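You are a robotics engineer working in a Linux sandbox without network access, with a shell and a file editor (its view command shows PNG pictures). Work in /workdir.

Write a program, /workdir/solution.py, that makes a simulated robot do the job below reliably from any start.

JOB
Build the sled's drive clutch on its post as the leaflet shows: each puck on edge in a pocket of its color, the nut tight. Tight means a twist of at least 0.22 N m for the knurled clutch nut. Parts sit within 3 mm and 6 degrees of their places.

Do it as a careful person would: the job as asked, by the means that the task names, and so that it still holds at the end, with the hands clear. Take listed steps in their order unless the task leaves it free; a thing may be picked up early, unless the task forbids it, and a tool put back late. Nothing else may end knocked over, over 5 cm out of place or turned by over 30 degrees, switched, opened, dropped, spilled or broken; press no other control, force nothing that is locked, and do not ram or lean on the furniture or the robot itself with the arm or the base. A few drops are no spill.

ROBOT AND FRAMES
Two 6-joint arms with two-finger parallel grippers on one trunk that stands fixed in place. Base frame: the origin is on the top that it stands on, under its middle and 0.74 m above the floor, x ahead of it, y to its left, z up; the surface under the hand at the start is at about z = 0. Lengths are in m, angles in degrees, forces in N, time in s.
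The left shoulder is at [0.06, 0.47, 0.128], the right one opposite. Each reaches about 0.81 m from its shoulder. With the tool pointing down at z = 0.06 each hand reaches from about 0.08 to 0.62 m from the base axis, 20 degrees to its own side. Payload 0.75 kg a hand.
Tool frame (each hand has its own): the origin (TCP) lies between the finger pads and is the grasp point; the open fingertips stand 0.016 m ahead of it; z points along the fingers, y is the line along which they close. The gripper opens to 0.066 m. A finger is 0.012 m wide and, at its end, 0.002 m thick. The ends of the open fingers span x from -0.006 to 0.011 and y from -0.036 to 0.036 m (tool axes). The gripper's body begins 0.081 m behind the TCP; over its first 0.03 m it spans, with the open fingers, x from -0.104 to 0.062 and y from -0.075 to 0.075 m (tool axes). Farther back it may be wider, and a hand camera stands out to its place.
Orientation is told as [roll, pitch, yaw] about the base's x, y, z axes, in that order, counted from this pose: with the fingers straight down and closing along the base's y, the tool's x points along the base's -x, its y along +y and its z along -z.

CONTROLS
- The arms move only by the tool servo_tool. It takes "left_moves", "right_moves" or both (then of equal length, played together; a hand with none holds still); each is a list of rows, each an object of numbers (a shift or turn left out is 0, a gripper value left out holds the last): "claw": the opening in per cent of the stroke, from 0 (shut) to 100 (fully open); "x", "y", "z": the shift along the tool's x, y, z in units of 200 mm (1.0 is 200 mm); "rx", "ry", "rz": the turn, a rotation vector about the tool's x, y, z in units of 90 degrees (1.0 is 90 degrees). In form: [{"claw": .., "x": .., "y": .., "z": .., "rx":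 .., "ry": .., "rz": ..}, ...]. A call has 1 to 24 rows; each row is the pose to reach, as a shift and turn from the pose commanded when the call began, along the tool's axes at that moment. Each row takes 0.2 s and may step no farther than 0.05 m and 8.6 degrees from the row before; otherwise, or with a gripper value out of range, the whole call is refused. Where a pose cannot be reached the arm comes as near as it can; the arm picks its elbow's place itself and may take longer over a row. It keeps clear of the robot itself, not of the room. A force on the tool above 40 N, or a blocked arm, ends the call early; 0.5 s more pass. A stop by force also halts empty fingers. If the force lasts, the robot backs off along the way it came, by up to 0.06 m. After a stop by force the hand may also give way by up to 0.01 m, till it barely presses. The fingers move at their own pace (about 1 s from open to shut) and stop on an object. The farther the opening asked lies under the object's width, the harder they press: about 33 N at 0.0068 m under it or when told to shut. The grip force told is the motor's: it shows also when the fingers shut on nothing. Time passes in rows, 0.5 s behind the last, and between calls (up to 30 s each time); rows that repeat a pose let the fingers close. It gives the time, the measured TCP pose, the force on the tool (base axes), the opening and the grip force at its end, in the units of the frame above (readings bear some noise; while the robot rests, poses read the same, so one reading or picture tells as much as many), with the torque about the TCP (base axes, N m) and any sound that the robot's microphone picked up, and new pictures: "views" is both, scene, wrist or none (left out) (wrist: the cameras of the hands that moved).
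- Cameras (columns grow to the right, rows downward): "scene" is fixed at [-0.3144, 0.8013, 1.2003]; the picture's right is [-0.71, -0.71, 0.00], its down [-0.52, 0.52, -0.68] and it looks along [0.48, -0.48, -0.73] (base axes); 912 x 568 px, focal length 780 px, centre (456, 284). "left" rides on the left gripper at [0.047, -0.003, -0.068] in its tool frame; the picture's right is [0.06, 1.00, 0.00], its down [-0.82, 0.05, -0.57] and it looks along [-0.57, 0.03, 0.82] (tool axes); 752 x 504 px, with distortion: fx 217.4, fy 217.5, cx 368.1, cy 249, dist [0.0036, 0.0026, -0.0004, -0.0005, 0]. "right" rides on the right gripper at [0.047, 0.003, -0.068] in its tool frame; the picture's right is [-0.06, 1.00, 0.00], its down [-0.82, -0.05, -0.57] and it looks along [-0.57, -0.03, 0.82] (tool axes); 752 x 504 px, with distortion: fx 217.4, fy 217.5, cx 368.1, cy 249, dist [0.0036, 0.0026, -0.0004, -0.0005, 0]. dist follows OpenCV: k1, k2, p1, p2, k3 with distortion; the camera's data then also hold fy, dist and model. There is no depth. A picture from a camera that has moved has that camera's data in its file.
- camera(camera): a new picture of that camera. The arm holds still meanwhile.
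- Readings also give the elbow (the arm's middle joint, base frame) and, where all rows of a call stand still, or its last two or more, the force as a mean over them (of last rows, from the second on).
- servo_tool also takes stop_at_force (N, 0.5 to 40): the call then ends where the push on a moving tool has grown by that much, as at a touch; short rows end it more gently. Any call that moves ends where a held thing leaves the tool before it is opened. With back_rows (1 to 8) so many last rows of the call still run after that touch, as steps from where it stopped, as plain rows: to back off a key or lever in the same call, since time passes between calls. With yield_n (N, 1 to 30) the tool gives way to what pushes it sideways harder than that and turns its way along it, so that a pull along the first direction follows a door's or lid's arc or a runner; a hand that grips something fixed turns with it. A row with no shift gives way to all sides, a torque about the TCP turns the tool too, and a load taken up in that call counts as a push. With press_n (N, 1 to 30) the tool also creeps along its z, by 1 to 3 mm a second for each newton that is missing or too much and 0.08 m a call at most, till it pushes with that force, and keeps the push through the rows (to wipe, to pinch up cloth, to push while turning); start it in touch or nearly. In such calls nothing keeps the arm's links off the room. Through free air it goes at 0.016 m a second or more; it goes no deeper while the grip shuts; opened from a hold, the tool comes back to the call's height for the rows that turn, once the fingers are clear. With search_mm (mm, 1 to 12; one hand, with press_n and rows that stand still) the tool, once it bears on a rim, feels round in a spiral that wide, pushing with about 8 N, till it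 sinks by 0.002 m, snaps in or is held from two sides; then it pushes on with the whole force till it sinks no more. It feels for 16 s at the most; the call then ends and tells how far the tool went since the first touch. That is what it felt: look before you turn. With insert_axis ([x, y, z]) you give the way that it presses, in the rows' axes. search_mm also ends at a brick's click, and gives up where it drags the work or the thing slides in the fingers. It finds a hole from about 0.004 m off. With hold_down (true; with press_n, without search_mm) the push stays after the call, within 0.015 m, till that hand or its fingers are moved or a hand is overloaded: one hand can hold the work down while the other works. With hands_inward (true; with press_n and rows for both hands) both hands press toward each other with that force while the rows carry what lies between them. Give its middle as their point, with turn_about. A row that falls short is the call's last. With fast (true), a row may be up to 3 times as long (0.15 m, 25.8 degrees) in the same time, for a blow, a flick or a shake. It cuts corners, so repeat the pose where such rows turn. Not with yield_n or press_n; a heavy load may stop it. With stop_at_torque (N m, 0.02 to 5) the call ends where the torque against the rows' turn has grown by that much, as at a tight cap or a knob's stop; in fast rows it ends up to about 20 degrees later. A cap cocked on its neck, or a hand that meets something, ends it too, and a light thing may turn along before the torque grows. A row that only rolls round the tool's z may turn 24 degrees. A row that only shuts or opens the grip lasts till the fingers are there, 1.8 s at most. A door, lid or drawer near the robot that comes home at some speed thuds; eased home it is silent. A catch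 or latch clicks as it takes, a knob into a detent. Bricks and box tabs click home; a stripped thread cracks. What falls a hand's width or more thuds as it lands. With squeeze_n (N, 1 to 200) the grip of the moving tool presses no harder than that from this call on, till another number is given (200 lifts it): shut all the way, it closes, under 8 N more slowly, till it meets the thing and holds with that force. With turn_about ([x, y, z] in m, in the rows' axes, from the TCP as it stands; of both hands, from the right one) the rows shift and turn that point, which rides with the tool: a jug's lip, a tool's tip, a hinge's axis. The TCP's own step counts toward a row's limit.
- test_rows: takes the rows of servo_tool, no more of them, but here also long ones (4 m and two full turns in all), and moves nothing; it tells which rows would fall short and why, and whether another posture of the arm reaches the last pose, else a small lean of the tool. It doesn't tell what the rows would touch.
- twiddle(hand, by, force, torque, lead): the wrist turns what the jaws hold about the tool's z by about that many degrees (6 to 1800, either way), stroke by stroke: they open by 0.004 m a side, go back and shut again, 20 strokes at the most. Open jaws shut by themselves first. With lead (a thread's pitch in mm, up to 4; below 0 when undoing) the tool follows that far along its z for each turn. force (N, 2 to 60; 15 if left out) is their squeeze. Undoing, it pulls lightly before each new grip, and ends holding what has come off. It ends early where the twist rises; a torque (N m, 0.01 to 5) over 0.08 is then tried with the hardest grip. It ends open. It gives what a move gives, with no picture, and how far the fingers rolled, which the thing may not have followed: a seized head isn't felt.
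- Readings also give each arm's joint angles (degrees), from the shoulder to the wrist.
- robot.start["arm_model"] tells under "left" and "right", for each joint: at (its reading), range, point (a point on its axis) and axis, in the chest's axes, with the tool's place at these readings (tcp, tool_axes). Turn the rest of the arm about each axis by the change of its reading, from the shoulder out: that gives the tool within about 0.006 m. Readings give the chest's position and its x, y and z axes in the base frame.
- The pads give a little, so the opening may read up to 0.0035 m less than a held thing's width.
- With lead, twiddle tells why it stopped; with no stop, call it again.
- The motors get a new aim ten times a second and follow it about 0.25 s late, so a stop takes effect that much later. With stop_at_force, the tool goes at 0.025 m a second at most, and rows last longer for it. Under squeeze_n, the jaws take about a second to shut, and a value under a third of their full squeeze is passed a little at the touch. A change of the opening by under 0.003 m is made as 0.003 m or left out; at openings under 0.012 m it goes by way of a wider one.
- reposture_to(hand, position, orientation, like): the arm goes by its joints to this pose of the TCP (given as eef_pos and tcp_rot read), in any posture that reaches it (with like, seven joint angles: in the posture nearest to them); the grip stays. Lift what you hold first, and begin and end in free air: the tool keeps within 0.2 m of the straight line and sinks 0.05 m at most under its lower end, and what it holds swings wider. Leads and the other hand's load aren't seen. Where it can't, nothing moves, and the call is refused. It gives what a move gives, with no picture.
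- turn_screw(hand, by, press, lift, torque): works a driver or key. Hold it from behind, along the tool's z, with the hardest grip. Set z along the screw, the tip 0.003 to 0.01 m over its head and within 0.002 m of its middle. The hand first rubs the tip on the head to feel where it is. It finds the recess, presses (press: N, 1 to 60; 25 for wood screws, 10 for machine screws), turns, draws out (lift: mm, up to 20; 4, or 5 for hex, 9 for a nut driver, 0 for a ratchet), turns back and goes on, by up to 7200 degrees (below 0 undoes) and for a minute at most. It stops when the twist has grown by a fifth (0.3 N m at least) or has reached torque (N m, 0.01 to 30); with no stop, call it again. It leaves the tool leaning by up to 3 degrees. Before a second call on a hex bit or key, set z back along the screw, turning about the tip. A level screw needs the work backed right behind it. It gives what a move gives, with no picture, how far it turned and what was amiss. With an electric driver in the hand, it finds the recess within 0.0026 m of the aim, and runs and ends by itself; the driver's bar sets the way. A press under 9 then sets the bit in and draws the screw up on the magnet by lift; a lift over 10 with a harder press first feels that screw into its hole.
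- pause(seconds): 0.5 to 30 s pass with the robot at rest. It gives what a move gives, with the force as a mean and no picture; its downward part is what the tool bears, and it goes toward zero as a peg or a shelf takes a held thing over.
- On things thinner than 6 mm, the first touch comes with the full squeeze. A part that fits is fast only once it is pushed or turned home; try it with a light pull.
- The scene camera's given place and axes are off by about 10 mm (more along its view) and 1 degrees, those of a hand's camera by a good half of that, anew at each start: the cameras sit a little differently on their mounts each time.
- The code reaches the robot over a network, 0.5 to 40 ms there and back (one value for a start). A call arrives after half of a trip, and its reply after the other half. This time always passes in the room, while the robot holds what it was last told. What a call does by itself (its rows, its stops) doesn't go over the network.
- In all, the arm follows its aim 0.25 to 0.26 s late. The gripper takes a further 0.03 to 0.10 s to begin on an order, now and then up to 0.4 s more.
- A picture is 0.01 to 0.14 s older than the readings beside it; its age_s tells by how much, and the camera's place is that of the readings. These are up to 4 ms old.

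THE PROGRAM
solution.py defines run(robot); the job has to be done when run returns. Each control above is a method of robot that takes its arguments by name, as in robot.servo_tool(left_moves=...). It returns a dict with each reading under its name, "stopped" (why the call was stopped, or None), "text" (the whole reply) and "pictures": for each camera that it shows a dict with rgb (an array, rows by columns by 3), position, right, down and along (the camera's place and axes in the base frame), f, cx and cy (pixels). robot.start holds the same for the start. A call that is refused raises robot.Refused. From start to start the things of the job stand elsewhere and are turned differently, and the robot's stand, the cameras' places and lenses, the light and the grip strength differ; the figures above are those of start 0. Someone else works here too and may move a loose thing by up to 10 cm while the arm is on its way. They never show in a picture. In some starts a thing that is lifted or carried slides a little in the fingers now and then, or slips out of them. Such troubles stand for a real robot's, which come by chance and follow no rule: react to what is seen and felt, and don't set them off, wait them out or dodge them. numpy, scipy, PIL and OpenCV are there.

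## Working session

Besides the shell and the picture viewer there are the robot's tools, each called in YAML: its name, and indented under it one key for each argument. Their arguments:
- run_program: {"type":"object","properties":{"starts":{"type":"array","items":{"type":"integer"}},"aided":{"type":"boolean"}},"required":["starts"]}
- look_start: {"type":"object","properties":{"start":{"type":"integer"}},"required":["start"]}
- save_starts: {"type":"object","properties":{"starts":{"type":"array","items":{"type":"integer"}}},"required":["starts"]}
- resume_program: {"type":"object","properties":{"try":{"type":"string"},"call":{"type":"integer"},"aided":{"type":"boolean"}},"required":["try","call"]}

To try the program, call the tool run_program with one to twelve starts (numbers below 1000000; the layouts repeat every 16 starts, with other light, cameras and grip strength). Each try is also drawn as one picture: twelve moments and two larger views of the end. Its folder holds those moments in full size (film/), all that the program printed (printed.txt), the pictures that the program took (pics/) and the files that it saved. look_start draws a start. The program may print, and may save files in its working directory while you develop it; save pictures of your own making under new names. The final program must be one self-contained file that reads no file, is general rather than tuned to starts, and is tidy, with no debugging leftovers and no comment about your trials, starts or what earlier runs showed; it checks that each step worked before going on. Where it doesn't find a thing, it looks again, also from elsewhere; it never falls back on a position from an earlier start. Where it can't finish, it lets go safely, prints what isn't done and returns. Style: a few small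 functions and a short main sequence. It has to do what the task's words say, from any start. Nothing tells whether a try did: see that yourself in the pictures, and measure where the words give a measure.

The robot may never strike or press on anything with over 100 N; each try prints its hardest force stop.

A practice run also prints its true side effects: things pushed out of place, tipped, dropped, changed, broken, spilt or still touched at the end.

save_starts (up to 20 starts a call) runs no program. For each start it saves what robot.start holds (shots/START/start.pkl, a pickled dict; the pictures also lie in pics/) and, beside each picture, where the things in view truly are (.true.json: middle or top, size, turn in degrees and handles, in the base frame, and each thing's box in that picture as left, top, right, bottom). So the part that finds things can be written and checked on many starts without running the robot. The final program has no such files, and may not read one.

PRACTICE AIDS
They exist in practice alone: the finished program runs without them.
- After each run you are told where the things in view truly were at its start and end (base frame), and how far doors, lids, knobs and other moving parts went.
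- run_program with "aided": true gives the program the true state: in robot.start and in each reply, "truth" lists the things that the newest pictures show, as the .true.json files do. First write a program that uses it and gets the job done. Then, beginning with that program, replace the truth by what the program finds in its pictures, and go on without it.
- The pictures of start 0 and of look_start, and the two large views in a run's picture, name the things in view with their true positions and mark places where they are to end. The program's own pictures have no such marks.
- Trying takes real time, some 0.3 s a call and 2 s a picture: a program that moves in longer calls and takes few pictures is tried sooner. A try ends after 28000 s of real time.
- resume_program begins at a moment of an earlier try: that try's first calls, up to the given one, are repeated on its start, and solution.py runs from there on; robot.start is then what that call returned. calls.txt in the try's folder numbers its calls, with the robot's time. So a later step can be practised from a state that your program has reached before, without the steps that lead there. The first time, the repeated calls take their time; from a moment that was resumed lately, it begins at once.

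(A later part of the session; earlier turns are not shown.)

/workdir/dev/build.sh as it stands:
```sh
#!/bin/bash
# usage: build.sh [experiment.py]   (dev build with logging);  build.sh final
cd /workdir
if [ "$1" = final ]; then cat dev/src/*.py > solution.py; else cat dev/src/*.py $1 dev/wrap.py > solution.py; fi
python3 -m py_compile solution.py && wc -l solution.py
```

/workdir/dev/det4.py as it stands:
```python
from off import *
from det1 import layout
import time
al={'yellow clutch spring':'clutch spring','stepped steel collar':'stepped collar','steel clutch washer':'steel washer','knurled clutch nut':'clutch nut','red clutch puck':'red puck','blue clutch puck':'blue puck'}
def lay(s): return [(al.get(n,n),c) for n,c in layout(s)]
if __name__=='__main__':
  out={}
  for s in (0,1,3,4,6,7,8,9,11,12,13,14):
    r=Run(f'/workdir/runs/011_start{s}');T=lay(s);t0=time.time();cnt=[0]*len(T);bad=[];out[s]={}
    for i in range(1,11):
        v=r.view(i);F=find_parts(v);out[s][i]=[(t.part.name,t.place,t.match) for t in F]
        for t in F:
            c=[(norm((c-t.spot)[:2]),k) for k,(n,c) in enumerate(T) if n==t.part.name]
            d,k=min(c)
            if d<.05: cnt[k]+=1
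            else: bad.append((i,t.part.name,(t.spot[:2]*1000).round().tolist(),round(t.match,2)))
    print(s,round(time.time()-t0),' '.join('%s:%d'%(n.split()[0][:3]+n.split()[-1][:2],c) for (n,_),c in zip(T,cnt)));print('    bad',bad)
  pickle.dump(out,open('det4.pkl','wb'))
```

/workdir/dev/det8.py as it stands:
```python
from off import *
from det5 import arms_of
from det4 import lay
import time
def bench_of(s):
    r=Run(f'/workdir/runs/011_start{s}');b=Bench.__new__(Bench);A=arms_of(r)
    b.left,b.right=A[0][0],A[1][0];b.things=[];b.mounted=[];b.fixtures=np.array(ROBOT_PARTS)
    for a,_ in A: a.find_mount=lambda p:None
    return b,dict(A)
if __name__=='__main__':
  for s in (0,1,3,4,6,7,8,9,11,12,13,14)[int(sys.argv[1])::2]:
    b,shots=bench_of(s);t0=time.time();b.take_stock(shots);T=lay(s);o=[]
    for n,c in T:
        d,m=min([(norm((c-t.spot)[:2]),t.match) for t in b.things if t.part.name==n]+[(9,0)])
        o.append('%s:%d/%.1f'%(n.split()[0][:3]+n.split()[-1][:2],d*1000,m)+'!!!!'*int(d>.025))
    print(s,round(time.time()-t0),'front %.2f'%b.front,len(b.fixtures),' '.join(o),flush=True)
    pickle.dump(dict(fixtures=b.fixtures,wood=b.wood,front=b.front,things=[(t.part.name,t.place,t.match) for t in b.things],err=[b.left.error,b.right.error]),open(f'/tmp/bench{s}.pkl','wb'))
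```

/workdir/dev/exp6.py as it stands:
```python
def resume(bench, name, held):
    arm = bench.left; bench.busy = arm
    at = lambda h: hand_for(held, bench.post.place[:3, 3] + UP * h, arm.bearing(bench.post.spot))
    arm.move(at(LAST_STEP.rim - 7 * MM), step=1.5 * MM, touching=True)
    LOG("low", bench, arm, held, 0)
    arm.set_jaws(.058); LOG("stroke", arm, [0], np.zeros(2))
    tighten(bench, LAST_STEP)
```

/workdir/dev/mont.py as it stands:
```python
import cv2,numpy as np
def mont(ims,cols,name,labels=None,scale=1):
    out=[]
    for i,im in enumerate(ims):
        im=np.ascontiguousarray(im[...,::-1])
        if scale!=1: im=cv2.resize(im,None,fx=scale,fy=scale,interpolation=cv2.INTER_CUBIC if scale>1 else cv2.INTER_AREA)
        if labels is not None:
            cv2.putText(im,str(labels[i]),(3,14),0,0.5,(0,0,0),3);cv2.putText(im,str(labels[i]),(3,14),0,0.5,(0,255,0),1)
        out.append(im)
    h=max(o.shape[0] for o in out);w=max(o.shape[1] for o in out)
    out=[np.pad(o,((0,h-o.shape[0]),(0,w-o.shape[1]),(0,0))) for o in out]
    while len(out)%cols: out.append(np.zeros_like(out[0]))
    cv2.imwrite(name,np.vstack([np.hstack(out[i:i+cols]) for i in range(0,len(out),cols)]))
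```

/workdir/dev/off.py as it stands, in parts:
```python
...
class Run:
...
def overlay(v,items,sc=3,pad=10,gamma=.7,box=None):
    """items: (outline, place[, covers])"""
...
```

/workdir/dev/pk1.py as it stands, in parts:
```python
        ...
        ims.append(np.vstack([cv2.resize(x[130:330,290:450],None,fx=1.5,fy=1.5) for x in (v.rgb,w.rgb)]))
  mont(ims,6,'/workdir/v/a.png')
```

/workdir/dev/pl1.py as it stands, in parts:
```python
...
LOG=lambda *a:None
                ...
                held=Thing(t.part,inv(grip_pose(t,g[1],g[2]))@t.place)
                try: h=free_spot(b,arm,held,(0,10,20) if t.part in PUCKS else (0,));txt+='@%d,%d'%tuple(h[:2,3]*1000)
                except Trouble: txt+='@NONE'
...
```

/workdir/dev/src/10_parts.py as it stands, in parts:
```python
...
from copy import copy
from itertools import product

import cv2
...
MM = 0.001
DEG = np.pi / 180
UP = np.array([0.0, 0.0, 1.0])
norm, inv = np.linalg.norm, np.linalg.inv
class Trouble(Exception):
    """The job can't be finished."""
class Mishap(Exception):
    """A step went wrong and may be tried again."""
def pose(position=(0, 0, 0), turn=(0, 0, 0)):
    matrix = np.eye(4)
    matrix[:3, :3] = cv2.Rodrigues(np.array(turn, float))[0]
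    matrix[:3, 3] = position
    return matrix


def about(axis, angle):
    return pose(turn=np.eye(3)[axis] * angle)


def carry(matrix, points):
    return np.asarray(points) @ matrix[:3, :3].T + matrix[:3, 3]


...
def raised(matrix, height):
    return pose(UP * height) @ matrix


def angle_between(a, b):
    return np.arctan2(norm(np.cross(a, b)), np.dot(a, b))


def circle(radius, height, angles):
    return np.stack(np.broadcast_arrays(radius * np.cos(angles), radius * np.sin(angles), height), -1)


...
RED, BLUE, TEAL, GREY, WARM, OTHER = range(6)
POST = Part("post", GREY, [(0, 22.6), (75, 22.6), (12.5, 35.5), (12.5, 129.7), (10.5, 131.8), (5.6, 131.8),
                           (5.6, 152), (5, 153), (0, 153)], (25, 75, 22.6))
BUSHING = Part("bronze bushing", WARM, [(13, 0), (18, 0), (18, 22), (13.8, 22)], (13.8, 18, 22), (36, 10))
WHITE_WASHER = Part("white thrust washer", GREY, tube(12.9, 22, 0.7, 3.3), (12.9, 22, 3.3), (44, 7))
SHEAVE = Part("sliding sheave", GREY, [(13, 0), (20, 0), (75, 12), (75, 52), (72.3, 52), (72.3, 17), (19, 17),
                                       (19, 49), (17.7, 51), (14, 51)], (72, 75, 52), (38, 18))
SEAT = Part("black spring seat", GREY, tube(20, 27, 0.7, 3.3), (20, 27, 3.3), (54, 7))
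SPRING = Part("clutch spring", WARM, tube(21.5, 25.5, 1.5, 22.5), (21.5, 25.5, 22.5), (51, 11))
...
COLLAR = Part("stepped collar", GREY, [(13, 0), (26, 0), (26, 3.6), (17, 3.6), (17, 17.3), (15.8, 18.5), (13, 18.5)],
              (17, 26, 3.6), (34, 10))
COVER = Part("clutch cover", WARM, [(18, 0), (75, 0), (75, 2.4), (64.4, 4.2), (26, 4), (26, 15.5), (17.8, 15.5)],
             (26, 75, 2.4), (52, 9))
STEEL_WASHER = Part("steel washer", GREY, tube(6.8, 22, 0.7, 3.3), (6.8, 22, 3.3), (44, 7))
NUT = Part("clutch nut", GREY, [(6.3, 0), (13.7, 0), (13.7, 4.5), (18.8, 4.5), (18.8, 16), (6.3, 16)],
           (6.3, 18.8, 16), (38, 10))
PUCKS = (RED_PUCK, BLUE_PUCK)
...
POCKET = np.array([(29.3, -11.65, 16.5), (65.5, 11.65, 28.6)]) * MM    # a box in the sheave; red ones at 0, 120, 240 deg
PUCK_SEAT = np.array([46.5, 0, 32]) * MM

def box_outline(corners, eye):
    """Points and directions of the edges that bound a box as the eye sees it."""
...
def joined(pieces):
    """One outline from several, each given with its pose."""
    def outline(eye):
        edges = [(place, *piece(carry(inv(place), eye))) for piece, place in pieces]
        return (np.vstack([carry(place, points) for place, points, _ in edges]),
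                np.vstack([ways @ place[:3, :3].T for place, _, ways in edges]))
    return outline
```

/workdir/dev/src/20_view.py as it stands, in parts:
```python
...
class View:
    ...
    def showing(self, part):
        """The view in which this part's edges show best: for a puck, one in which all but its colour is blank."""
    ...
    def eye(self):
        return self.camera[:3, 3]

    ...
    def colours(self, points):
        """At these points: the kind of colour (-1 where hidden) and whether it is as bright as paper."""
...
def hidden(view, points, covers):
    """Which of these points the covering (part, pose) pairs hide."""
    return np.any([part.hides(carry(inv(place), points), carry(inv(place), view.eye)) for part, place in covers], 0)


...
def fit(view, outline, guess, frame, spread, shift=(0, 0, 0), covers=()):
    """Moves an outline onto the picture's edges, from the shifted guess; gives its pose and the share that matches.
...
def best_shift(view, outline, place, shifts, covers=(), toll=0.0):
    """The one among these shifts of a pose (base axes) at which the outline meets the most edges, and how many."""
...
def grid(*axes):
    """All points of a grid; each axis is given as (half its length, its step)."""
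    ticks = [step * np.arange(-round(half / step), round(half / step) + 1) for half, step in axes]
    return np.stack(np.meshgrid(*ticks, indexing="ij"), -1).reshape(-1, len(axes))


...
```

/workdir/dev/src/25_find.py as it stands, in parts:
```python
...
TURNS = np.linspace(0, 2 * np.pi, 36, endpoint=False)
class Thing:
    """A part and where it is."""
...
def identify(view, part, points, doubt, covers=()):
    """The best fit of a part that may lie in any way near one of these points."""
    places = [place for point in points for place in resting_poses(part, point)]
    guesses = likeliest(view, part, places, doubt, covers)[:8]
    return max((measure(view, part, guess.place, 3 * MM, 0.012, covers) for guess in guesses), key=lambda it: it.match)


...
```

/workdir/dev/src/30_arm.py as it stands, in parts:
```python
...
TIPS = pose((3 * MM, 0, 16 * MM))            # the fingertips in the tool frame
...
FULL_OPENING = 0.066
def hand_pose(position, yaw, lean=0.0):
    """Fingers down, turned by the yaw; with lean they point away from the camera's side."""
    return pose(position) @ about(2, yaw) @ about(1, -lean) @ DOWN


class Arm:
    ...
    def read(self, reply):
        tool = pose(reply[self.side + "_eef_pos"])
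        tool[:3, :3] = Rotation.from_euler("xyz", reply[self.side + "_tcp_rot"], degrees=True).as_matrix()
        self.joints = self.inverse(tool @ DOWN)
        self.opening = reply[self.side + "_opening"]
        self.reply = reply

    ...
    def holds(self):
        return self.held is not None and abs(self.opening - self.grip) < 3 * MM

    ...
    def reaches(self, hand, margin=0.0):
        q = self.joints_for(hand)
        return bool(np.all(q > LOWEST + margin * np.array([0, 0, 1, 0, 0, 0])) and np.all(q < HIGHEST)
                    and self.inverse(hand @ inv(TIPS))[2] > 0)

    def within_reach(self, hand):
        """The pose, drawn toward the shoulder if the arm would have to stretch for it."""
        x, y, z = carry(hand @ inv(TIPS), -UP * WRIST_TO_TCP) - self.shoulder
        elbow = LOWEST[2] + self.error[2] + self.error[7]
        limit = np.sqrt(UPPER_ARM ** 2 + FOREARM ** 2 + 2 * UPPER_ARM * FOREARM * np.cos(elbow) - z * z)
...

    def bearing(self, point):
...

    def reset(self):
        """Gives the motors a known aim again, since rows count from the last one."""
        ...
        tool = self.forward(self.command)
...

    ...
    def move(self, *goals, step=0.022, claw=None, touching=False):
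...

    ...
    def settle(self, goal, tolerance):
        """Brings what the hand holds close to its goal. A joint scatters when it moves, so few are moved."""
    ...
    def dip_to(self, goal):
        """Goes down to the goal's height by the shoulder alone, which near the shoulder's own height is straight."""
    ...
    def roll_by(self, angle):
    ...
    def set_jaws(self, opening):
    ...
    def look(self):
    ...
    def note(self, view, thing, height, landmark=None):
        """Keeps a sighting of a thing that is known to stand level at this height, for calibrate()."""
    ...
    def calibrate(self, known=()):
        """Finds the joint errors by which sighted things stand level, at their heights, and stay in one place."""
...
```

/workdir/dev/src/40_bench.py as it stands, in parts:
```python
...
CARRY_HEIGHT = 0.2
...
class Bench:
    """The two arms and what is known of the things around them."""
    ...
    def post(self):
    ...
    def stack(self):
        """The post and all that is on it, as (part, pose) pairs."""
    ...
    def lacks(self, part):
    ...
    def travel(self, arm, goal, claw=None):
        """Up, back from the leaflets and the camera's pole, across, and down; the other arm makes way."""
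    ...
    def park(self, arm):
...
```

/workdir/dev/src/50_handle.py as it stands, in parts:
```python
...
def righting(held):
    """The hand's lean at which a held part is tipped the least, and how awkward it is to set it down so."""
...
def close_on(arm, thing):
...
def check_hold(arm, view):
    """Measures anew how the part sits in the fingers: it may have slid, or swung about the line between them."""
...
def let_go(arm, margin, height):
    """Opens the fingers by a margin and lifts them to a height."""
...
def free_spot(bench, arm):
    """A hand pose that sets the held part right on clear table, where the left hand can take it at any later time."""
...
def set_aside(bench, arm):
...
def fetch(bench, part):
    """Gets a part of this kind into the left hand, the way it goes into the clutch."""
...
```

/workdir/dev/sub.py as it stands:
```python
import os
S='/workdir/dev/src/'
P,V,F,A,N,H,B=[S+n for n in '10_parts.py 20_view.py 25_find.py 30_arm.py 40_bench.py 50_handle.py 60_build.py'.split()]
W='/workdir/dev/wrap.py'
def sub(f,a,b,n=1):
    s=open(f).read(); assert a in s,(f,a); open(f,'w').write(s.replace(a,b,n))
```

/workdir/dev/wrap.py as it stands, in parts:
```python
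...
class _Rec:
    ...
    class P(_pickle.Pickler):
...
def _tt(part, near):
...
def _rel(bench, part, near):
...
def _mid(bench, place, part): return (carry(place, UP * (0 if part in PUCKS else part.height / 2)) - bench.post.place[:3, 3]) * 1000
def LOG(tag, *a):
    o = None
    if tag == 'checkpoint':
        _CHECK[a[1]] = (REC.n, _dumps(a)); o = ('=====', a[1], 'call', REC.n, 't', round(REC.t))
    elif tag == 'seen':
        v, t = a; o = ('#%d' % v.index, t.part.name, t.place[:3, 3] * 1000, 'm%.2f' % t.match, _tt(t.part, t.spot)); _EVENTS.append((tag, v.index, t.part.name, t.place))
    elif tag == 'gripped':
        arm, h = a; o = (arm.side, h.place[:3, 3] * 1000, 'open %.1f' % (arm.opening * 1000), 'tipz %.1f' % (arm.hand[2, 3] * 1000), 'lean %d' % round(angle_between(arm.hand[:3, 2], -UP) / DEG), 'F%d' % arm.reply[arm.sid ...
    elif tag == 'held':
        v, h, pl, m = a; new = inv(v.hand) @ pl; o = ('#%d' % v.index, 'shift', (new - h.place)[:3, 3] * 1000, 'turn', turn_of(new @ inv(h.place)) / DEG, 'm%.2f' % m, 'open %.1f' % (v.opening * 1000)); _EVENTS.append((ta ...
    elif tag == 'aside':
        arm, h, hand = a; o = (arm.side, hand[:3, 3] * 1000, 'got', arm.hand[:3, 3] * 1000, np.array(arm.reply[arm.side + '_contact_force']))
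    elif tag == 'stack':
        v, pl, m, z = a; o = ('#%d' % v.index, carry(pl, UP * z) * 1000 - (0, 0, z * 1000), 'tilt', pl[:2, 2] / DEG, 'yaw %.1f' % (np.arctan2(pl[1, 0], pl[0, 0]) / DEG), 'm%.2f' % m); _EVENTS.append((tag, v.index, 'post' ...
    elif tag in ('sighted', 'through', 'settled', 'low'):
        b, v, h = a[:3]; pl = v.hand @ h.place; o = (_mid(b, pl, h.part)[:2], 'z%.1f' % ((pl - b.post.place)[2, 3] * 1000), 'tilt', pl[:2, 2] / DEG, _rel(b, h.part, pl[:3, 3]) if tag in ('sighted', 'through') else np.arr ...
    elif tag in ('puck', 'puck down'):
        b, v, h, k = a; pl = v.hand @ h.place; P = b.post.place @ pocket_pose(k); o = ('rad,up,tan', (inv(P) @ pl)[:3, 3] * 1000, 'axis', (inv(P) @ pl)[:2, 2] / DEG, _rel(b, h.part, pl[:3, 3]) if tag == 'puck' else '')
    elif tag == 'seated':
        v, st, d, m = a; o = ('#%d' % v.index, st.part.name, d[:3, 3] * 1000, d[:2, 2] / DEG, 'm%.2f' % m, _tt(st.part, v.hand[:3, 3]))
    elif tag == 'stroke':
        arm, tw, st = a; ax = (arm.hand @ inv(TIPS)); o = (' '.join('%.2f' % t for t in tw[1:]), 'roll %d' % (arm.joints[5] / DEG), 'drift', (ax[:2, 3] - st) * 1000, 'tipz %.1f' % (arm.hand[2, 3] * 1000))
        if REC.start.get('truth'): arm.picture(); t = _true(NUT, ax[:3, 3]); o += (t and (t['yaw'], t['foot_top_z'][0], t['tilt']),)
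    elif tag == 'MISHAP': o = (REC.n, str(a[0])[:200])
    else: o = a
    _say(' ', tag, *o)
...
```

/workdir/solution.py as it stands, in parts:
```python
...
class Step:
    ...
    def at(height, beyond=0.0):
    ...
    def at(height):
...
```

```bash
cat > /workdir/dev/src/60_build.py <<'E'


# ---------------------------------------------------------------- building

class Step:
    """A part's way into the clutch: its place there, the rim that it must pass and how low the fingertips may go."""

    def __init__(self, part, seat, rim, lowest=0, pocket=None):
        self.part, self.seat, self.rim, self.lowest = part, seat * MM, rim * MM, lowest * MM
        self.place = pose(UP * self.seat)
        if part in PUCKS:
            self.place = about(2, 60 * DEG * pocket) @ pose((PUCK_ORBIT, 0, self.seat)) @ about(0, np.pi / 2)


STEPS = [Step(BUSHING, 36, 132, 63), Step(WHITE_WASHER, 58, 132, 63), Step(SHEAVE, 62, 132),
         Step(SEAT, 80, 113, 96), Step(SPRING, 84, 113, 96), Step(SEAT, 108, 113),
         *[Step(PUCKS[pocket % 2], 94, 105, pocket=pocket) for pocket in range(6)],
         Step(COLLAR, 112.5, 132), Step(COVER, 116, 132), Step(STEEL_WASHER, 132, 153, 133), Step(NUT, 149, 153)]
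SHEAVE_SEAT, NUT_SEAT, PITCH = STEPS[2].seat, 136 * MM, 2 * MM
OVER_POST = 0.172
WRIST_END = 160 * DEG
TIGHT, TIGHT_ENOUGH = 0.36, 0.28      # N m as read at the wrist, whose own friction takes up to 0.05 of it


def find_pockets(bench, view, covers):
    """Turns the post's frame so that the sheave's red pockets lie on its x axis and at 120 and 240 degrees."""
    degrees = np.arange(360)
    ring = carry(bench.post.place, circle(0.0635, SHEAVE_SEAT + POCKET[1, 2], degrees * DEG))
    kind = view.colours(ring)[0]
    seen = (kind >= 0) & ~hidden(view, ring, covers)
    pattern = 1.0 * ((degrees + 11) % 120 < 23) - ((degrees + 71) % 120 < 23)
    turns = np.arange(-60, 60)
    misfit = [np.sum(abs(np.roll(pattern, turn) - (kind == RED) + (kind == BLUE))[seen]) for turn in turns]
    bench.post.place = bench.post.place @ about(2, np.median(turns[misfit < np.min(misfit) + 3]) * DEG)


def sight_stack(bench, view, height, doubt):
    """Measures where the post's axis is at this height, and how the sheave's pockets are turned."""
    parts, held = [thing.part for thing in bench.mounted], bench.left.held
    pieces = [(POST.outline, np.eye(4))]
    pieces += [(thing.part.outline, thing.place) for thing in bench.mounted if thing.part not in (SEAT, SPRING) + PUCKS]
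    if SHEAVE in parts:
        pieces += [(lambda eye: box_outline(POCKET, eye), pose(UP * SHEAVE_SEAT, UP * 60 * DEG * k)) for k in range(6)]
    covers = bench.stack + ([(held.part, view.hand @ held.place)] if held else [])
    if SHEAVE in parts and COVER not in parts and doubt > 2 * MM:
        find_pockets(bench, view, covers)
    guess, outline = bench.post.place, joined(pieces)
    step = max(0.7 * MM, doubt / 12)
    shift = best_shift(view, outline, guess, grid((doubt, step), (doubt, step), (doubt / 2, 3 * step)), covers)[0]
    place, match = fit(view, outline, guess, raised(guess, height), [doubt] * 3 + [doubt * 2] * 2 + [3 * DEG], shift, covers)
    LOG("stack", view, place, match, height)
    if match < 0.3:
        raise Mishap("the post doesn't show clearly")
    bench.post.place = pose(carry(place, UP * height) - UP * height) @ about(2, np.arctan2(place[1, 0], place[0, 0]))
    return Thing(POST, place)


def study_post(bench):
    """Looks at the post from all sides, to correct the left arm's readings where they matter most."""
    arm = bench.left
    for turn, lean, back in ((0, 20, 0.01), (-130, 0, 0.02), (-60, 15, 0.01), (60, 15, 0.01), (130, 0, 0.02), (0, 0, 0)):
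        yaw = arm.bearing(bench.post.spot) + turn * DEG
        hand = hand_pose(bench.post.spot + circle(-back, OVER_POST, yaw), yaw, lean * DEG)
        if arm.reaches(hand):
            bench.travel(arm, hand, FULL_OPENING)
            view = arm.look()
            arm.note(view, sight_stack(bench, view, 0.12, 0.02), 0, POST)
            arm.calibrate()
            bench.post.place = pose(carry(arm.hand @ inv(view.hand), bench.post.place[:3, 3] + UP * 0.12) - UP * 0.12)


def yaw_for(bench, step):
    """The hand's yaw for a step: with a puck it faces the post, or away from it where the wrist can't."""
    spot = carry(bench.post.place, step.place[:3, 3])
    if step.part not in PUCKS:
        return bench.left.bearing(spot)
    inward = np.arctan2(*(bench.post.spot - spot)[1::-1])
    return inward + np.pi * (np.cos(inward - bench.left.bearing(spot)) < np.cos(WRIST_END - 5 * DEG))


def holding_at(bench, step, yaw, height, beyond=0.0):
    """The hand's pose that holds the part over its place at this height, or a little beyond it."""
    held = bench.left.held
    position = carry(bench.post.place, step.place[:3, 3] + UP * (height - step.seat)) + circle(beyond, 0, yaw)
    if held.part in PUCKS:
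        return hand_pose(position, yaw) @ pose(-held.place[:3, 3])
    heading = -held.place[0, :3]
    return pose(position) @ about(2, yaw - np.arctan2(heading[1], heading[0])) @ inv(held.place)


def bring_to_rim(bench, step, at):
    """Lines the held part up over the rim, by a look from above and another from close by."""
    arm, is_ring = bench.left, step.part not in PUCKS
    for height, beyond, doubt in ((OVER_POST, 0.03 * is_ring, 6 * MM), (step.rim + 6 * MM, 0, 1.5 * MM)):
        if height == OVER_POST:
            bench.travel(arm, at(height + 8 * MM, beyond))
        arm.move(at(OVER_POST, beyond), at(height, beyond), step=6 * MM)
        view = arm.look()
        if is_ring or height == OVER_POST:
            check_hold(arm, view)
        if is_ring and not -10 * DEG < righting(arm.held)[0] < 28 * DEG:
            raise Mishap(f"the {step.part.name} has swung in the fingers")
        if not step.part.wide:
            sight_stack(bench, view, step.rim, doubt)
        LOG("sighted", bench, view, arm.held, step)
    arm.settle(at(step.rim + 5 * MM), 0.5 * MM)
    LOG("settled", bench, arm, arm.held, step)


def thread(bench, step, at):
    """Lowers the held ring down the post and lets go of it."""
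    arm, before = bench.left, bench.left.held.place
    bring_to_rim(bench, step, at)
    before, lowest = arm.held.place, max(step.seat - 3 * MM, step.lowest - at(0)[2, 3] + bench.post.place[2, 3])
    arm.dip_to(at(max(lowest, step.rim - 9 * MM)))
    view = arm.look()
    LOG("through", bench, view, arm.held, step)
    check_hold(arm, view)
    if angle_between(arm.held.place[:3, 2], before[:3, 2]) > 15 * DEG:
        raise Mishap(f"the {step.part.name} has caught on the post")
    arm.held.place = before
    if lowest < step.rim - 9 * MM:
        arm.move(at(lowest), step=4 * MM, touching=True)
    LOG("low", bench, arm, arm.held, step)
    if arm.hand[2, 3] > at(max(lowest, step.seat) + 6 * MM)[2, 3]:
        raise Mishap(f"the {step.part.name} doesn't go down")
    let_go(arm, 0.013, OVER_POST + 0.01)


def sink_puck(bench, step, at):
    """Lowers the held puck into its pocket and lets go of it; if it meets the pocket's wall, it is lined up again."""
    arm = bench.left
    for _ in range(4):
        bring_to_rim(bench, step, at)
        arm.dip_to(at(step.seat - MM))
        LOG("low", bench, arm, arm.held, step)
        if arm.hand[2, 3] < at(step.seat + 5 * MM)[2, 3]:
            return let_go(arm, 9 * MM, OVER_POST)
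        arm.move(at(OVER_POST), step=8 * MM)
    raise Mishap(f"the {step.part.name} doesn't go into its pocket")


def is_seated(bench, step, sunk=0.0):
    """Looks whether a part lies in its place, from up to three sides, and if so counts it as mounted."""
    arm, part, rank = bench.left, step.part, STEPS.index(step)
    bench.mounted[rank:] = [Thing(part, raised(step.place, -sunk))]
    for turn in (0, 40, -40):
        spot = Thing(*bench.stack[-1]).spot
        hand = hand_pose(spot + UP * OVER_POST, yaw_for(bench, step) + turn * DEG)
        if arm.reaches(hand):
            bench.travel(arm, hand, FULL_OPENING)
            view = arm.look()
            with suppress(Mishap):
                sight_stack(bench, view, 0.12, 5 * MM)
            seat = bench.stack[-1][1]
            place, match = fit(view, part.outline, seat, pose(seat[:3, 3]), [2 * MM] * 3 + [3 * DEG] * 3, covers=bench.stack[:-1])
            LOG("seated", view, step, seat, place, match)
            if match > 0.28 and norm((place - seat)[:3, 3]) < 3.5 * MM and angle_between(place[:3, 2], seat[:3, 2]) < 9 * DEG:
                return True
    del bench.mounted[rank:]
    return False


def look_on_post(bench, step):
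    """Looks for a lost part that is caught on the post or lies on top of the clutch."""
    arm, part = bench.left, step.part
    bench.travel(arm, hand_pose(bench.post.spot + UP * CARRY_HEIGHT, arm.bearing(bench.post.spot)), FULL_OPENING)
    points = [bench.post.spot + UP * height for height in np.arange(step.seat + 6 * MM, POST.height + 6 * MM, 0.01)]
    found = identify(arm.look(), part, points, 0.025, bench.stack)
    LOG("found", found)
    if found.match > 0.5:
        bench.things.append(found)


def mount(bench, step):
    """Puts a part in its place. One that went astray over the post may be there already."""
    del bench.mounted[STEPS.index(step):]
    if bench.lacks(step.part) and norm(bench.lost_at - bench.post.spot) < 0.1:
        if is_seated(bench, step):
            return
        if step.part not in PUCKS:
            look_on_post(bench, step)
    fetch(bench, step.part)
    (sink_puck if step.part in PUCKS else thread)(bench, step, partial(holding_at, bench, step, yaw_for(bench, step)))
    if not is_seated(bench, step):
        raise Mishap(f"the {step.part.name} isn't in its place")


def grip_nut(bench, nut):
    """Winds the open hand back over the nut and takes it anew, with the wrist's axis on the post's."""
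    arm, height = bench.left, nut.place[2, 3] + 5 * MM
    yaw = arm.bearing(bench.post.spot) + WRIST_END
    hand = hand_pose(bench.post.place[:3, 3] + UP * height, yaw) @ pose((TIPS[0, 3], 0, 0))
    arm.move(raised(arm.hand, OVER_POST + 5 * MM - arm.hand[2, 3]), raised(hand, OVER_POST + 5 * MM - height), claw=0.058)
    arm.move(hand, step=5 * MM)
    arm.settle(hand, 0.8 * MM)
    close_on(arm, nut)


def turn_nut(arm, nut):
    """One stroke, till the nut is tight, the fingers slip or the wrist is at its end; gives the twists read."""
    start, twists = (arm.hand @ inv(TIPS))[:2, 3], [0.0]
    while (arm.command[5] < WRIST_END - 5 * DEG and np.mean(twists[-2:]) < TIGHT
           and sum(twist > 0.22 for twist in twists) < 12 and norm((arm.hand @ inv(TIPS))[:2, 3] - start) < 8 * MM):
        stride = min((30 if max(twists[-4:]) < 0.13 else 5) * DEG, WRIST_END - arm.command[5])
        arm.roll_by(stride)
        twists.append(arm.reply["left_wrist_torque"][2])
        nut.place = pose(UP * max(NUT_SEAT, nut.place[2, 3] - PITCH * stride / (2 * np.pi)))
    LOG("stroke", arm, twists, start)
    return twists


def tighten(bench, step):
    """Screws the nut down. With a weak grip the fingers slip first; then the twist at which they slip must do."""
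    arm, nut, slips = bench.left, bench.mounted[-1], []
    for _ in range(16):
        grip_nut(bench, nut)
        twists = turn_nut(arm, nut)
        slips.append(np.mean(twists[-6:]))
        let_go(arm, 0.02, OVER_POST)
        if np.mean(twists[-2:]) >= TIGHT or sum(slip > TIGHT_ENOUGH for slip in slips) == 2:
            if is_seated(bench, step, step.seat - NUT_SEAT):
                return
            raise Trouble("the nut is tight before it is down")
    raise Trouble("the nut doesn't get tight")


# ---------------------------------------------------------------- the job

def free_hands(bench):
    """After a mishap: lifts the busy hand and sets down what it still holds."""
    arm = bench.busy
    bench.lost_at = arm.hand[:3, 3] * (1, 1, 0)
    bench.left.reset()
    bench.right.reset()
    if not arm.holds:
        arm.held = None
        arm.set_jaws(arm.opening + 0.013)
    arm.move(arm.within_reach(raised(arm.hand, max(0.0, CARRY_HEIGHT - arm.hand[2, 3]))), step=8 * MM)
    if arm.held:
        with suppress(Mishap):
            check_hold(arm, arm.look())
        set_aside(bench, arm)


def persist(bench, action, *details):
    """Does one step of the job; after a mishap it frees the hands and begins that step again."""
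    for attempt in range(8):
        try:
            if attempt:
                free_hands(bench)
            return action(bench, *details)
        except (Mishap, bench.left.robot.Refused) as mishap:
            print(f"Mishap: {mishap}")
            LOG("MISHAP", mishap)
    raise Trouble("a step went wrong again and again")


def withdraw(bench):
    bench.park(bench.left)
    bench.park(bench.right)


def run(robot):
    bench = Bench(robot)
    try:
        for action in (Bench.survey, study_post, clear_around_post):
            persist(bench, action)
        build(bench)
        print("The clutch is built and its nut is tight.")
    except Trouble as trouble:
        undone = [step.part.name for step in STEPS[len(bench.mounted):]] + ["tightening the nut"]
        print(f"Stopped, because {trouble}. Not done: {', '.join(undone)}.")
        with suppress(Trouble):
            persist(bench, free_hands)
    with suppress(Trouble):
        persist(bench, withdraw)


def build(bench):
    for step in STEPS[len(bench.mounted):]:
        LOG("checkpoint", bench, len(bench.mounted))
        persist(bench, mount, step)
    LOG("checkpoint", bench, len(bench.mounted))
    persist(bench, tighten, STEPS[-1])
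E
cd /workdir/dev; python3 - <<'E'
from sub import *
sub(P,"from itertools import product\n","from functools import partial\nfrom itertools import product\n")
sub(P,"PUCK_SEAT = np.array([46.5, 0, 32]) * MM","PUCK_ORBIT = 46.5 * MM")
sub(B,'''    arm, before = bench.left, bench.left.held.place
''','''    arm = bench.left
''')
s=open(W).read()
a=s.index("    elif tag in ('sighted'");b=s.index("    elif tag == 'stroke'")
s=s[:a]+'''    elif tag in ('sighted', 'through', 'settled', 'low'):
        b, v, h, st = a; pl = v.hand @ h.place; P = b.post.place @ st.place
        o = ((inv(P) @ pl)[[0, 2], 3] * 1000 if h.part in PUCKS else _mid(b, pl, h.part)[:2], 'z%.1f' % ((pl - b.post.place)[2, 3] * 1000), 'tilt', (inv(P) @ pl)[:2, 2] / DEG, _rel(b, h.part, pl[:3, 3]) if tag in ('sighted', 'through') else 'call %d' % REC.n)
    elif tag == 'seated':
        v, st, seat, pl, m = a; o = ('#%d' % v.index, st.part.name, (pl - seat)[:3, 3] * 1000, 'a%.0f' % (angle_between(pl[:3, 2], seat[:3, 2]) / DEG), 'm%.2f' % m, _tt(st.part, pl[:3, 3])); _EVENTS.append((tag, v.index, st.part.name, pl))
    elif tag == 'found':
        t, = a; o = ('#%d' % REC.pics, t.part.name, t.middle * 1000, 'tilt %d' % (np.arccos(np.clip(t.place[2, 2], -1, 1)) / DEG), 'm%.2f' % t.match, _tt(t.part, t.spot)); _EVENTS.append((tag, REC.pics, t.part.name, t.place))
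'''+s[b:]
s=s.replace("t.place[:3, 3] * 1000, 'm%.2f' % t.match, _tt(t.part, t.spot)); _EVENTS.append((tag, v.index","t.place[:3, 3] * 1000, 'tilt %d' % (np.arccos(np.clip(t.place[2, 2], -1, 1)) / DEG), 'm%.2f' % t.match, _tt(t.part, t.spot)); _EVENTS.append((tag, v.index")
open(W,'w').write(s)
sub('/workdir/dev/det8.py',"b.mounted=[];","b.mounted=[];b.missed=[];")
sub('/workdir/dev/pl1.py',"h=free_spot(b,arm,held,(0,10,20) if t.part in PUCKS else (0,))","arm.held=held;arm.opening=t.width;h=free_spot(b,arm)")
E
cd /workdir; dev/build.sh; cd dev; (python3 det8.py 0 > /tmp/d0.txt 2>&1 &  python3 det8.py 1 > /tmp/d1.txt 2>&1; wait); cat /tmp/d0.txt /tmp/d1.txt | cut -c1-260
```

```text
1577 solution.py
0 39 front 0.53 1558 brobu:4/1.1 whiwa:2/1.6 slish:1/0.9 blase:4/0.6 blase:3/1.5 clusp:3/1.9 redpu:5/0.7 blupu:9/1.1 redpu:3/0.7 blupu:7/1.4 redpu:1/1.2 blupu:4/1.1 steco:4/1.4 cluco:5/1.4 stewa:4/1.5 clunu:2/1.6 pospo:1/0.8
3 38 front 0.55 1546 brobu:3/1.1 whiwa:6/1.4 slish:3/0.6 blase:5/0.6 blase:4/1.4 clusp:6/1.6 redpu:6/0.6 blupu:6/1.0 redpu:7/0.6 blupu:10/1.3 redpu:9/1.2 blupu:3/1.0 steco:0/1.1 cluco:8/0.4 stewa:3/1.6 clunu:4/1.6 pospo:4/0.6
6 42 front 0.44 1819 brobu:16/2.0 whiwa:16/1.6 slish:10/0.4 blase:12/0.5 blase:19/1.3 clusp:12/0.6 redpu:13/1.3 blupu:12/1.3 redpu:15/1.2 blupu:20/1.7 redpu:18/1.6 blupu:12/1.1 steco:14/1.0 cluco:12/0.9 stewa:10/1.9 clunu:5/1.6 pospo:14/0.8
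8 40 front 0.55 1085 brobu:6/2.0 whiwa:9/1.6 slish:8/1.2 blase:5/0.9 blase:8/1.4 clusp:4/1.8 redpu:6/0.7 blupu:14/1.3 redpu:6/0.8 blupu:17/1.6 redpu:8/2.0 blupu:19/1.3 steco:8/0.6 cluco:10/1.0 stewa:10/2.0 clunu:3/0.9 pospo:6/1.2
11 43 front 0.44 1654 brobu:6/1.6 whiwa:9/1.0 slish:4/1.4 blase:11/1.6 blase:9/1.3 clusp:6/2.9 redpu:9/1.0 blupu:11/1.6 redpu:10/1.2 blupu:3/1.1 redpu:7/1.1 blupu:12/1.2 steco:5/0.8 cluco:7/1.7 stewa:12/2.2 clunu:5/1.7 pospo:5/1.3
13 42 front 0.49 1664 brobu:4/0.6 whiwa:6/2.3 slish:3/0.9 blase:6/1.4 blase:7/1.7 clusp:5/1.2 redpu:10/1.5 blupu:1/1.2 redpu:3/1.4 blupu:5/1.1 redpu:4/0.9 blupu:5/0.8 steco:5/0.3 cluco:7/1.3 stewa:5/2.1 clunu:4/2.1 pospo:4/0.8
1 39 front 0.47 1754 brobu:16/1.1 whiwa:11/2.6 slish:9/1.1 blase:7/1.3 blase:7/1.0 clusp:12/2.6 redpu:12/1.3 blupu:20/1.2 redpu:13/1.7 blupu:10/0.9 redpu:12/0.8 blupu:18/0.9 steco:17/0.4 cluco:11/0.8 stewa:11/1.9 clunu:12/0.9 pospo:14/0.9
4 41 front 0.49 1967 brobu:3/1.2 whiwa:4/1.7 slish:3/1.3 blase:5/1.4 blase:5/1.2 clusp:7/2.4 redpu:7/0.7 blupu:3/2.0 redpu:7/1.4 blupu:4/1.2 redpu:6/1.6 blupu:9/1.0 steco:4/0.8 cluco:5/1.4 stewa:7/2.6 clunu:7/0.4 pospo:4/1.3
7 38 front 0.49 1653 brobu:8/2.1 whiwa:7/1.7 slish:9/0.4 blase:7/0.7 blase:7/1.3 clusp:6/1.8 redpu:10/1.0 blupu:11/1.7 redpu:10/0.9 blupu:7/2.0 redpu:9/0.9 blupu:12/1.7 steco:10/1.1 cluco:12/0.9 stewa:10/2.1 clunu:11/2.4 pospo:7/0.9
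9 42 front 0.44 1363 brobu:10/1.1 whiwa:7/2.5 slish:6/0.5 blase:12/1.5 blase:10/1.0 clusp:8/1.2 redpu:9/1.7 blupu:15/1.6 redpu:11/1.8 blupu:8/1.0 redpu:7/1.0 blupu:5/1.0 steco:8/0.5 cluco:7/1.7 stewa:11/2.3 clunu:7/1.1 pospo:8/0.9
12 41 front 0.53 1895 brobu:4/2.1 whiwa:5/1.8 slish:3/1.4 blase:5/0.8 blase:5/1.4 clusp:7/1.7 redpu:7/0.8 blupu:8/1.3 redpu:9/1.6 blupu:4/0.8 redpu:5/0.8 blupu:4/0.9 steco:9000/0.0!!!! cluco:7/0.9 stewa:3/2.0 clunu:1/2.7 pospo:3/0.5
14 38 front 0.53 2002 brobu:6/1.7 whiwa:7/1.6 slish:5/0.4 blase:7/1.0 blase:7/1.4 clusp:5/1.6 redpu:2/0.7 blupu:10/1.0 redpu:4/0.6 blupu:7/1.3 redpu:6/1.4 blupu:5/1.2 steco:10/1.1 cluco:9/1.4 stewa:5/1.6 clunu:10/1.9 pospo:8/0.8
```

```bash
cd /workdir/dev; (python3 pl1.py 0 > /tmp/d0.txt 2>&1 &  python3 pl1.py 1 > /tmp/d1.txt 2>&1; wait); cat /tmp/d0.txt /tmp/d1.txt | cut -c1-420
```

```text
0 6 rail 89 brbu:L28,-47,10 whwa:L8,-62,20 slsh:L32,-31,0 blse:>l20,-47,29@225,140 blse:>r20,48,10@120,5 clsp:L8,-57,0 repu:>l3,-2,29!!! repu:L14,1,0 repu:L15,0,29 blpu:L10,0,10 blpu:>r9,0,0@105,5 blpu:>r20,0,0@105,5 stco:>r35,23,0@120,5 clco:L50,9,0 stwa:>r22,72,0@120,5 clnu:L26,-76,0
3 6 rail 89 brbu:L18,-51,0 whwa:L12,-62,20 slsh:L32,-16,0 blse:>l22,-47,29@225,140 blse:>r24,48,10@120,5 clsp:L11,-172,10 repu:L9,0,29 repu:L17,0,0 repu:>r18,1,0@105,5 blpu:L8,4,10 blpu:>r11,1,0@105,5 blpu:>r15,0,0@105,5 stco:>r37,26,0@120,5 clco:L50,7,0 stwa:>r21,73,0@120,5 clnu:>r29,39,0@105,5
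6 5 rail -92 brbu:L45,-53,0 whwa:L11,-58,20 slsh:L32,35,0 blse:L19,-53,20 blse:>l20,-56,29@135,110 clsp:L15,69,0 repu:L8,-1,29 repu:L15,-1,0 repu:L15,-3,29 blpu:L13,0,0 blpu:>r15,1,0@105,5 blpu:>r9,0,0@105,5 stco:L16,-116,20 clco:L8,93,0 stwa:>r22,88,0@120,5 clnu:>r28,45,0@105,5
8 3 rail -89 brbu:L34,-67,0 whwa:L18,-62,20 slsh:L50,-3,0 blse:>l26,-47,29@405,305 blse:>r30,48,10@120,-10 clsp:L16,-80,20 repu:L13,1,29 repu:L15,2,0 repu:>r16,0,0@105,5 blpu:L13,3,10 blpu:>r16,1,0@105,5 blpu:>r15,1,0@105,5 stco:L21,-70,0 clco:L50,10,0 stwa:>r20,82,0@120,-10 clnu:L34,-79,0
11 4 rail -90 brbu:L22,-59,0 whwa:L10,-63,20 slsh:L31,-52,0 blse:L15,-57,20 blse:>r30,70,0@105,-39 clsp:L12,46,0 repu:L10,-2,29 repu:L18,-2,0 repu:>r14,1,0@105,-24 blpu:L9,-1,29 blpu:>r13,1,0@105,-24 blpu:>r30,0,0@105,-24 stco:L14,-10,10 clco:L50,5,0 stwa:>r21,73,0@105,-39 clnu:>r45,39,0@105,-24
13 12 rail 89 brbu:L26,-80,0 whwa:>r20,61,29@120,-10 slsh:L33,-69,0 blse:>r25,44,20@120,-24 blse:>r30,77,0@120,-24 clsp:>r19,112,29@120,-24 repu:>r11,0,29@105,-10 repu:>r17,0,0@105,-10 repu:>r19,-2,0@105,-10 blpu:>r13,2,0@105,-10 blpu:>r14,-2,0@105,-10 blpu:>r15,0,0@105,-10 stco:>r39,10,0@120,-24 clco:>l7,-101,0!!! stwa:>r19,69,0@120,-10 clnu:>r33,37,0@120,-10
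1 10 rail 89 brbu:L18,-89,0 whwa:>l16,-63,29@375,275 slsh:L32,-46,0 blse:>r22,50,20@105,-39 blse:>r28,73,0@105,-39 clsp:L10,-92,10 repu:L10,1,29 repu:>r19,1,0@105,5 repu:>r6,2,0!!! blpu:>r6,-1,29!!! blpu:>r20,0,0@105,5 blpu:>r33,0,0@105,5 stco:>r37,66,0@105,-39 clco:L50,-6,0 stwa:>r18,84,0@105,-24 clnu:>r19,100,29@105,5
4 6 rail -90 brbu:L15,-103,0 whwa:L8,-59,20 slsh:L50,-10,0 blse:>l25,-53,29@420,544 blse:>r24,68,0@105,-39 clsp:L17,-3,0 repu:L10,-2,29 repu:L18,1,0 repu:>r16,0,0@105,5 blpu:L8,0,29 blpu:>r14,2,0@105,5 blpu:>r14,0,0@105,5 stco:L22,-80,0 clco:L50,1,0 stwa:>r19,80,0@120,-10 clnu:>r41,63,0@120,-10
7 4 rail -90 brbu:L21,-59,0 whwa:L10,-62,10 slsh:L33,23,0 blse:L31,-48,20 blse:>l23,-51,29@405,335 clsp:L8,-40,0 repu:L17,4,29 repu:L17,4,0 repu:L11,-2,0 blpu:L17,-2,0 blpu:L13,1,29 blpu:>r9,0,0@105,5 stco:>r35,46,0@120,5 clco:L50,13,0 stwa:>r27,69,0@120,5 clnu:L20,-132,0
9 6 rail 88 brbu:L20,-107,0 whwa:>r19,69,0@105,-39 slsh:L32,-79,0 blse:>l20,-57,29@330,215 blse:>r33,46,0@105,-39 clsp:L11,-15,20 repu:L12,0,29 repu:L11,0,20 repu:>r15,0,0@105,-10 blpu:>r10,0,0@105,-10 blpu:>r14,2,0@105,-10 blpu:>r11,0,0@105,-10 stco:>r40,31,0@105,-39 clco:L8,0,0 stwa:>r35,57,0@105,-39 clnu:>r35,25,0@105,-24
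12 8 rail -91 brbu:L13,9,0 whwa:>r13,71,29@105,-24 slsh:L31,-42,0 blse:>r19,46,10@105,-39 blse:>r28,69,0@105,-39 clsp:L15,53,0 repu:L12,0,29 repu:>r11,2,0@105,5 repu:>r18,0,0@105,5 blpu:>r11,0,0@105,5 blpu:>r12,4,0@105,5 blpu:>r12,0,0@105,5 stco:>r14,-37,29@105,-39 clco:L50,0,0 stwa:>r21,82,0@105,-24 clnu:>r24,78,20@105,5
14 6 rail 90 brbu:L34,-64,0 whwa:L12,-63,20 slsh:L36,5,0 blse:>l26,-48,29@150,110 blse:>r23,58,10@120,20 clsp:L11,-91,20 repu:>l6,0,29!!! repu:L13,0,0 repu:>r14,1,0@105,5 blpu:L11,0,0 blpu:>r10,1,0@105,5 blpu:>r21,0,0@105,5 stco:L21,-94,0 clco:L8,-10,0 stwa:>r19,72,0@120,5 clnu:>l15,0,29@150,110
```

```bash
cd /workdir/dev; cat > se1.py <<'E'
"""seated test: match with the part there / not yet there (old runs)"""
from off import *
import re,collections
R=collections.defaultdict(list)
for f in sorted(glob.glob('/workdir/runs/01[89]_*')):
    r=Run(f);idx=[int(m) for m in re.findall(r'seated #(\d+)',open(f+'/dev.txt').read())]
    posts_={i:pl for tag,i,n,pl in r.d['events'] if tag=='stack'}
    for k,i in enumerate(idx[:15]):
        v=r.view(i);pl=posts_[i];P=pose(carry(pl,UP*.11)-UP*.11)@about(2,np.arctan2(pl[1,0],pl[0,0]))
        for j in (k,k+1):
            st=STEPS[j]
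            if j>k and (st.part in PUCKS or STEPS[k].part in PUCKS): continue
            cov=[(POST,P)]+[(s.part,P@s.place) for s in STEPS[:j]];seat=P@st.place
            for w in ([v,v.showing(st.part)] if st.part in PUCKS else [v]):
                pl2,m=fit(w,st.part.outline,seat,pose(seat[:3,3]),[2*MM]*3+[3*DEG]*3,covers=cov)
                R[(j if st.part not in PUCKS else 6,'there' if j==k else 'absent',w is v)].append((m,norm((pl2-seat)[:3,3])*1e3,angle_between(pl2[:3,2],seat[:3,2])/DEG))
for k in sorted(R):
    a=np.array(R[k]);print(STEPS[k[0]].part.name[:14],k[1:],len(a),'m',np.sort(a[:,0])[[0,1,len(a)//2,-2,-1]] if len(a)>2 else a[:,0],'d max %.1f med %.1f'%(a[:,1].max(),np.median(a[:,1])),'ang %.0f'%a[:,2].max())
E
python3 se1.py
```

```text
bronze bushing ('there', True) 16 m [0.77 0.77 0.8  0.81 0.82] d max 2.2 med 1.7 ang 2
white thrust w ('absent', True) 16 m [0.23 0.25 0.3  0.34 0.34] d max 2.8 med 1.9 ang 1
white thrust w ('there', True) 13 m [0.29 0.33 0.38 0.47 0.5 ] d max 2.1 med 1.1 ang 2
sliding sheave ('absent', True) 13 m [0.04 0.04 0.06 0.08 0.08] d max 1.6 med 1.0 ang 3
sliding sheave ('there', True) 13 m [0.72 0.73 0.78 0.81 0.84] d max 0.4 med 0.2 ang 1
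black spring s ('absent', True) 13 m [0.24 0.24 0.29 0.33 0.37] d max 2.1 med 1.4 ang 2
black spring s ('there', True) 12 m [0.54 0.54 0.58 0.64 0.68] d max 1.8 med 1.0 ang 4
clutch spring ('absent', True) 12 m [0.24 0.35 0.43 0.46 0.49] d max 4.4 med 2.6 ang 5
clutch spring ('there', True) 12 m [0.68 0.68 0.72 0.76 0.76] d max 2.5 med 1.7 ang 2
black spring s ('absent', True) 12 m [0.37 0.37 0.43 0.5  0.51] d max 5.3 med 2.1 ang 8
black spring s ('there', True) 12 m [0.45 0.47 0.53 0.57 0.59] d max 2.8 med 2.0 ang 4
red puck ('there', False) 61 m [0.11 0.15 0.37 0.5  0.53] d max 5.8 med 2.6 ang 9
red puck ('there', True) 61 m [0.22 0.24 0.6  0.75 0.78] d max 8.1 med 4.3 ang 9
stepped collar ('there', True) 8 m [0.63 0.63 0.66 0.68 0.69] d max 0.8 med 0.5 ang 1
clutch cover ('absent', True) 8 m [0.26 0.41 0.45 0.47 0.48] d max 4.5 med 4.0 ang 3
clutch cover ('there', True) 8 m [0.64 0.66 0.68 0.73 0.74] d max 0.5 med 0.1 ang 1
steel washer ('absent', True) 8 m [0.11 0.11 0.13 0.16 0.19] d max 4.0 med 2.8 ang 4
steel washer ('there', True) 8 m [0.58 0.61 0.62 0.63 0.64] d max 1.6 med 1.1 ang 6
clutch nut ('absent', True) 8 m [0.07 0.08 0.1  0.11 0.11] d max 3.4 med 1.6 ang 3
```

```bash
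cd /workdir/dev; cat > se2.py <<'E'
from off import *
import re,collections
R=collections.defaultdict(list);ims=[]
for f in sorted(glob.glob('/workdir/runs/01[89]_*')):
    r=Run(f);idx=[int(m) for m in re.findall(r'seated #(\d+)',open(f+'/dev.txt').read())]
    posts_={i:pl for tag,i,n,pl in r.d['events'] if tag=='stack'}
    for k,i in enumerate(idx[:15]):
        v=r.view(i);pl=posts_[i];P=pose(carry(pl,UP*.10)-UP*.10)@about(2,np.arctan2(pl[1,0],pl[0,0]))
        for j in (k,k+1):
            st=STEPS[j];part=st.part
            if j>k and (st.part in PUCKS or STEPS[k].part in PUCKS): continue
            cov=[(POST,P)]+[(s.part,P@s.place) for s in STEPS[:j]];seat=P@st.place
            pl2,m=fit(v,st.part.outline,seat,pose(seat[:3,3]),[2*MM]*3+[3*DEG]*3,covers=cov)
            pts=carry(seat,circle(part.face[:2]@(.6,.4),part.face[2],TURNS));kind=v.colours(pts)[0];ok=(kind>=0)&~hidden(v,pts,cov)
            share=np.mean(kind[ok]==part.colour) if ok.any() else -1
            R[(j if st.part not in PUCKS else 6,'there' if j==k else 'absent')].append((m,share,*((inv(seat)@pl2)[:3,3]*1e3)))
            if part in PUCKS and (m<.45 or len(ims)<3): 
                im=overlay(v,[(part.outline,pl2,cov),(part.outline,seat,cov)],sc=4,pad=20).copy();cv2.putText(im,'%s %d %.2f'%(f[-7:],i,m),(2,15),0,.5,(255,255,0),1);ims.append(im)
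for k in sorted(R):
    a=np.array(R[k]);print(STEPS[k[0]].part.name[:14],k[1:],len(a),'share',np.sort(a[:,1])[[0,1,len(a)//2,-2,-1]],'off',a[:,2:].mean(0),a[:,2:].std(0))
mont(ims[:15],5,'/workdir/v/a.png')
E
python3 se2.py
```

```text
bronze bushing ('there',) 16 share [0.95 0.95 1.   1.   1.  ] off [-0.31  0.1   1.48] [0.29 0.4  0.42]
white thrust w ('absent',) 16 share [0.   0.04 0.05 0.09 0.09] off [ 0.5  -0.67 -0.57] [1.09 1.1  0.63]
white thrust w ('there',) 13 share [1. 1. 1. 1. 1.] off [-0.39  0.98  0.01] [0.34 0.22 0.56]
sliding sheave ('absent',) 13 share [0.81 0.84 0.94 0.97 1.  ] off [ 0.26  0.27 -0.16] [0.4  0.6  0.62]
sliding sheave ('there',) 13 share [1. 1. 1. 1. 1.] off [ 0.07 -0.   -0.04] [0.12 0.08 0.09]
black spring s ('absent',) 13 share [1. 1. 1. 1. 1.] off [-0.1   0.34  0.11] [0.91 0.64 0.89]
black spring s ('there',) 12 share [0.95 0.95 1.   1.   1.  ] off [-0.2  -0.11 -0.03] [0.48 0.7  0.68]
clutch spring ('absent',) 12 share [0.   0.   0.   0.03 0.03] off [-0.72  1.03 -0.38] [1.18 1.43 1.99]
clutch spring ('there',) 12 share [0.97 0.97 1.   1.   1.  ] off [ 0.36 -0.33 -1.32] [0.88 0.54 0.44]
black spring s ('absent',) 12 share [0.   0.   0.03 0.14 0.14] off [-0.4  -0.75 -1.69] [0.72 0.53 1.7 ]
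black spring s ('there',) 12 share [1. 1. 1. 1. 1.] off [-0.5  -0.45  1.65] [0.5  0.59 0.88]
red puck ('there',) 61 share [0.   0.64 1.   1.   1.  ] off [ 0.07 -2.43  0.01] [1.21 3.47 0.59]
stepped collar ('there',) 8 share [1. 1. 1. 1. 1.] off [ 0.   -0.31 -0.3 ] [0.32 0.13 0.18]
clutch cover ('absent',) 8 share [0.   0.   0.   0.   0.03] off [ 0.04 -0.14 -3.64] [0.17 0.12 1.17]
clutch cover ('there',) 8 share [1. 1. 1. 1. 1.] off [ 0.01 -0.09  0.1 ] [0.06 0.09 0.12]
steel washer ('absent',) 8 share [1. 1. 1. 1. 1.] off [-1.18 -0.84  1.9 ] [0.79 1.16 0.84]
steel washer ('there',) 8 share [1. 1. 1. 1. 1.] off [ 0.16 -0.35  0.15] [0.45 0.47 0.94]
clutch nut ('absent',) 8 share [0.53 0.53 0.56 0.58 0.58] off [-0.1   0.74  0.77] [0.47 0.24 1.1 ]
```

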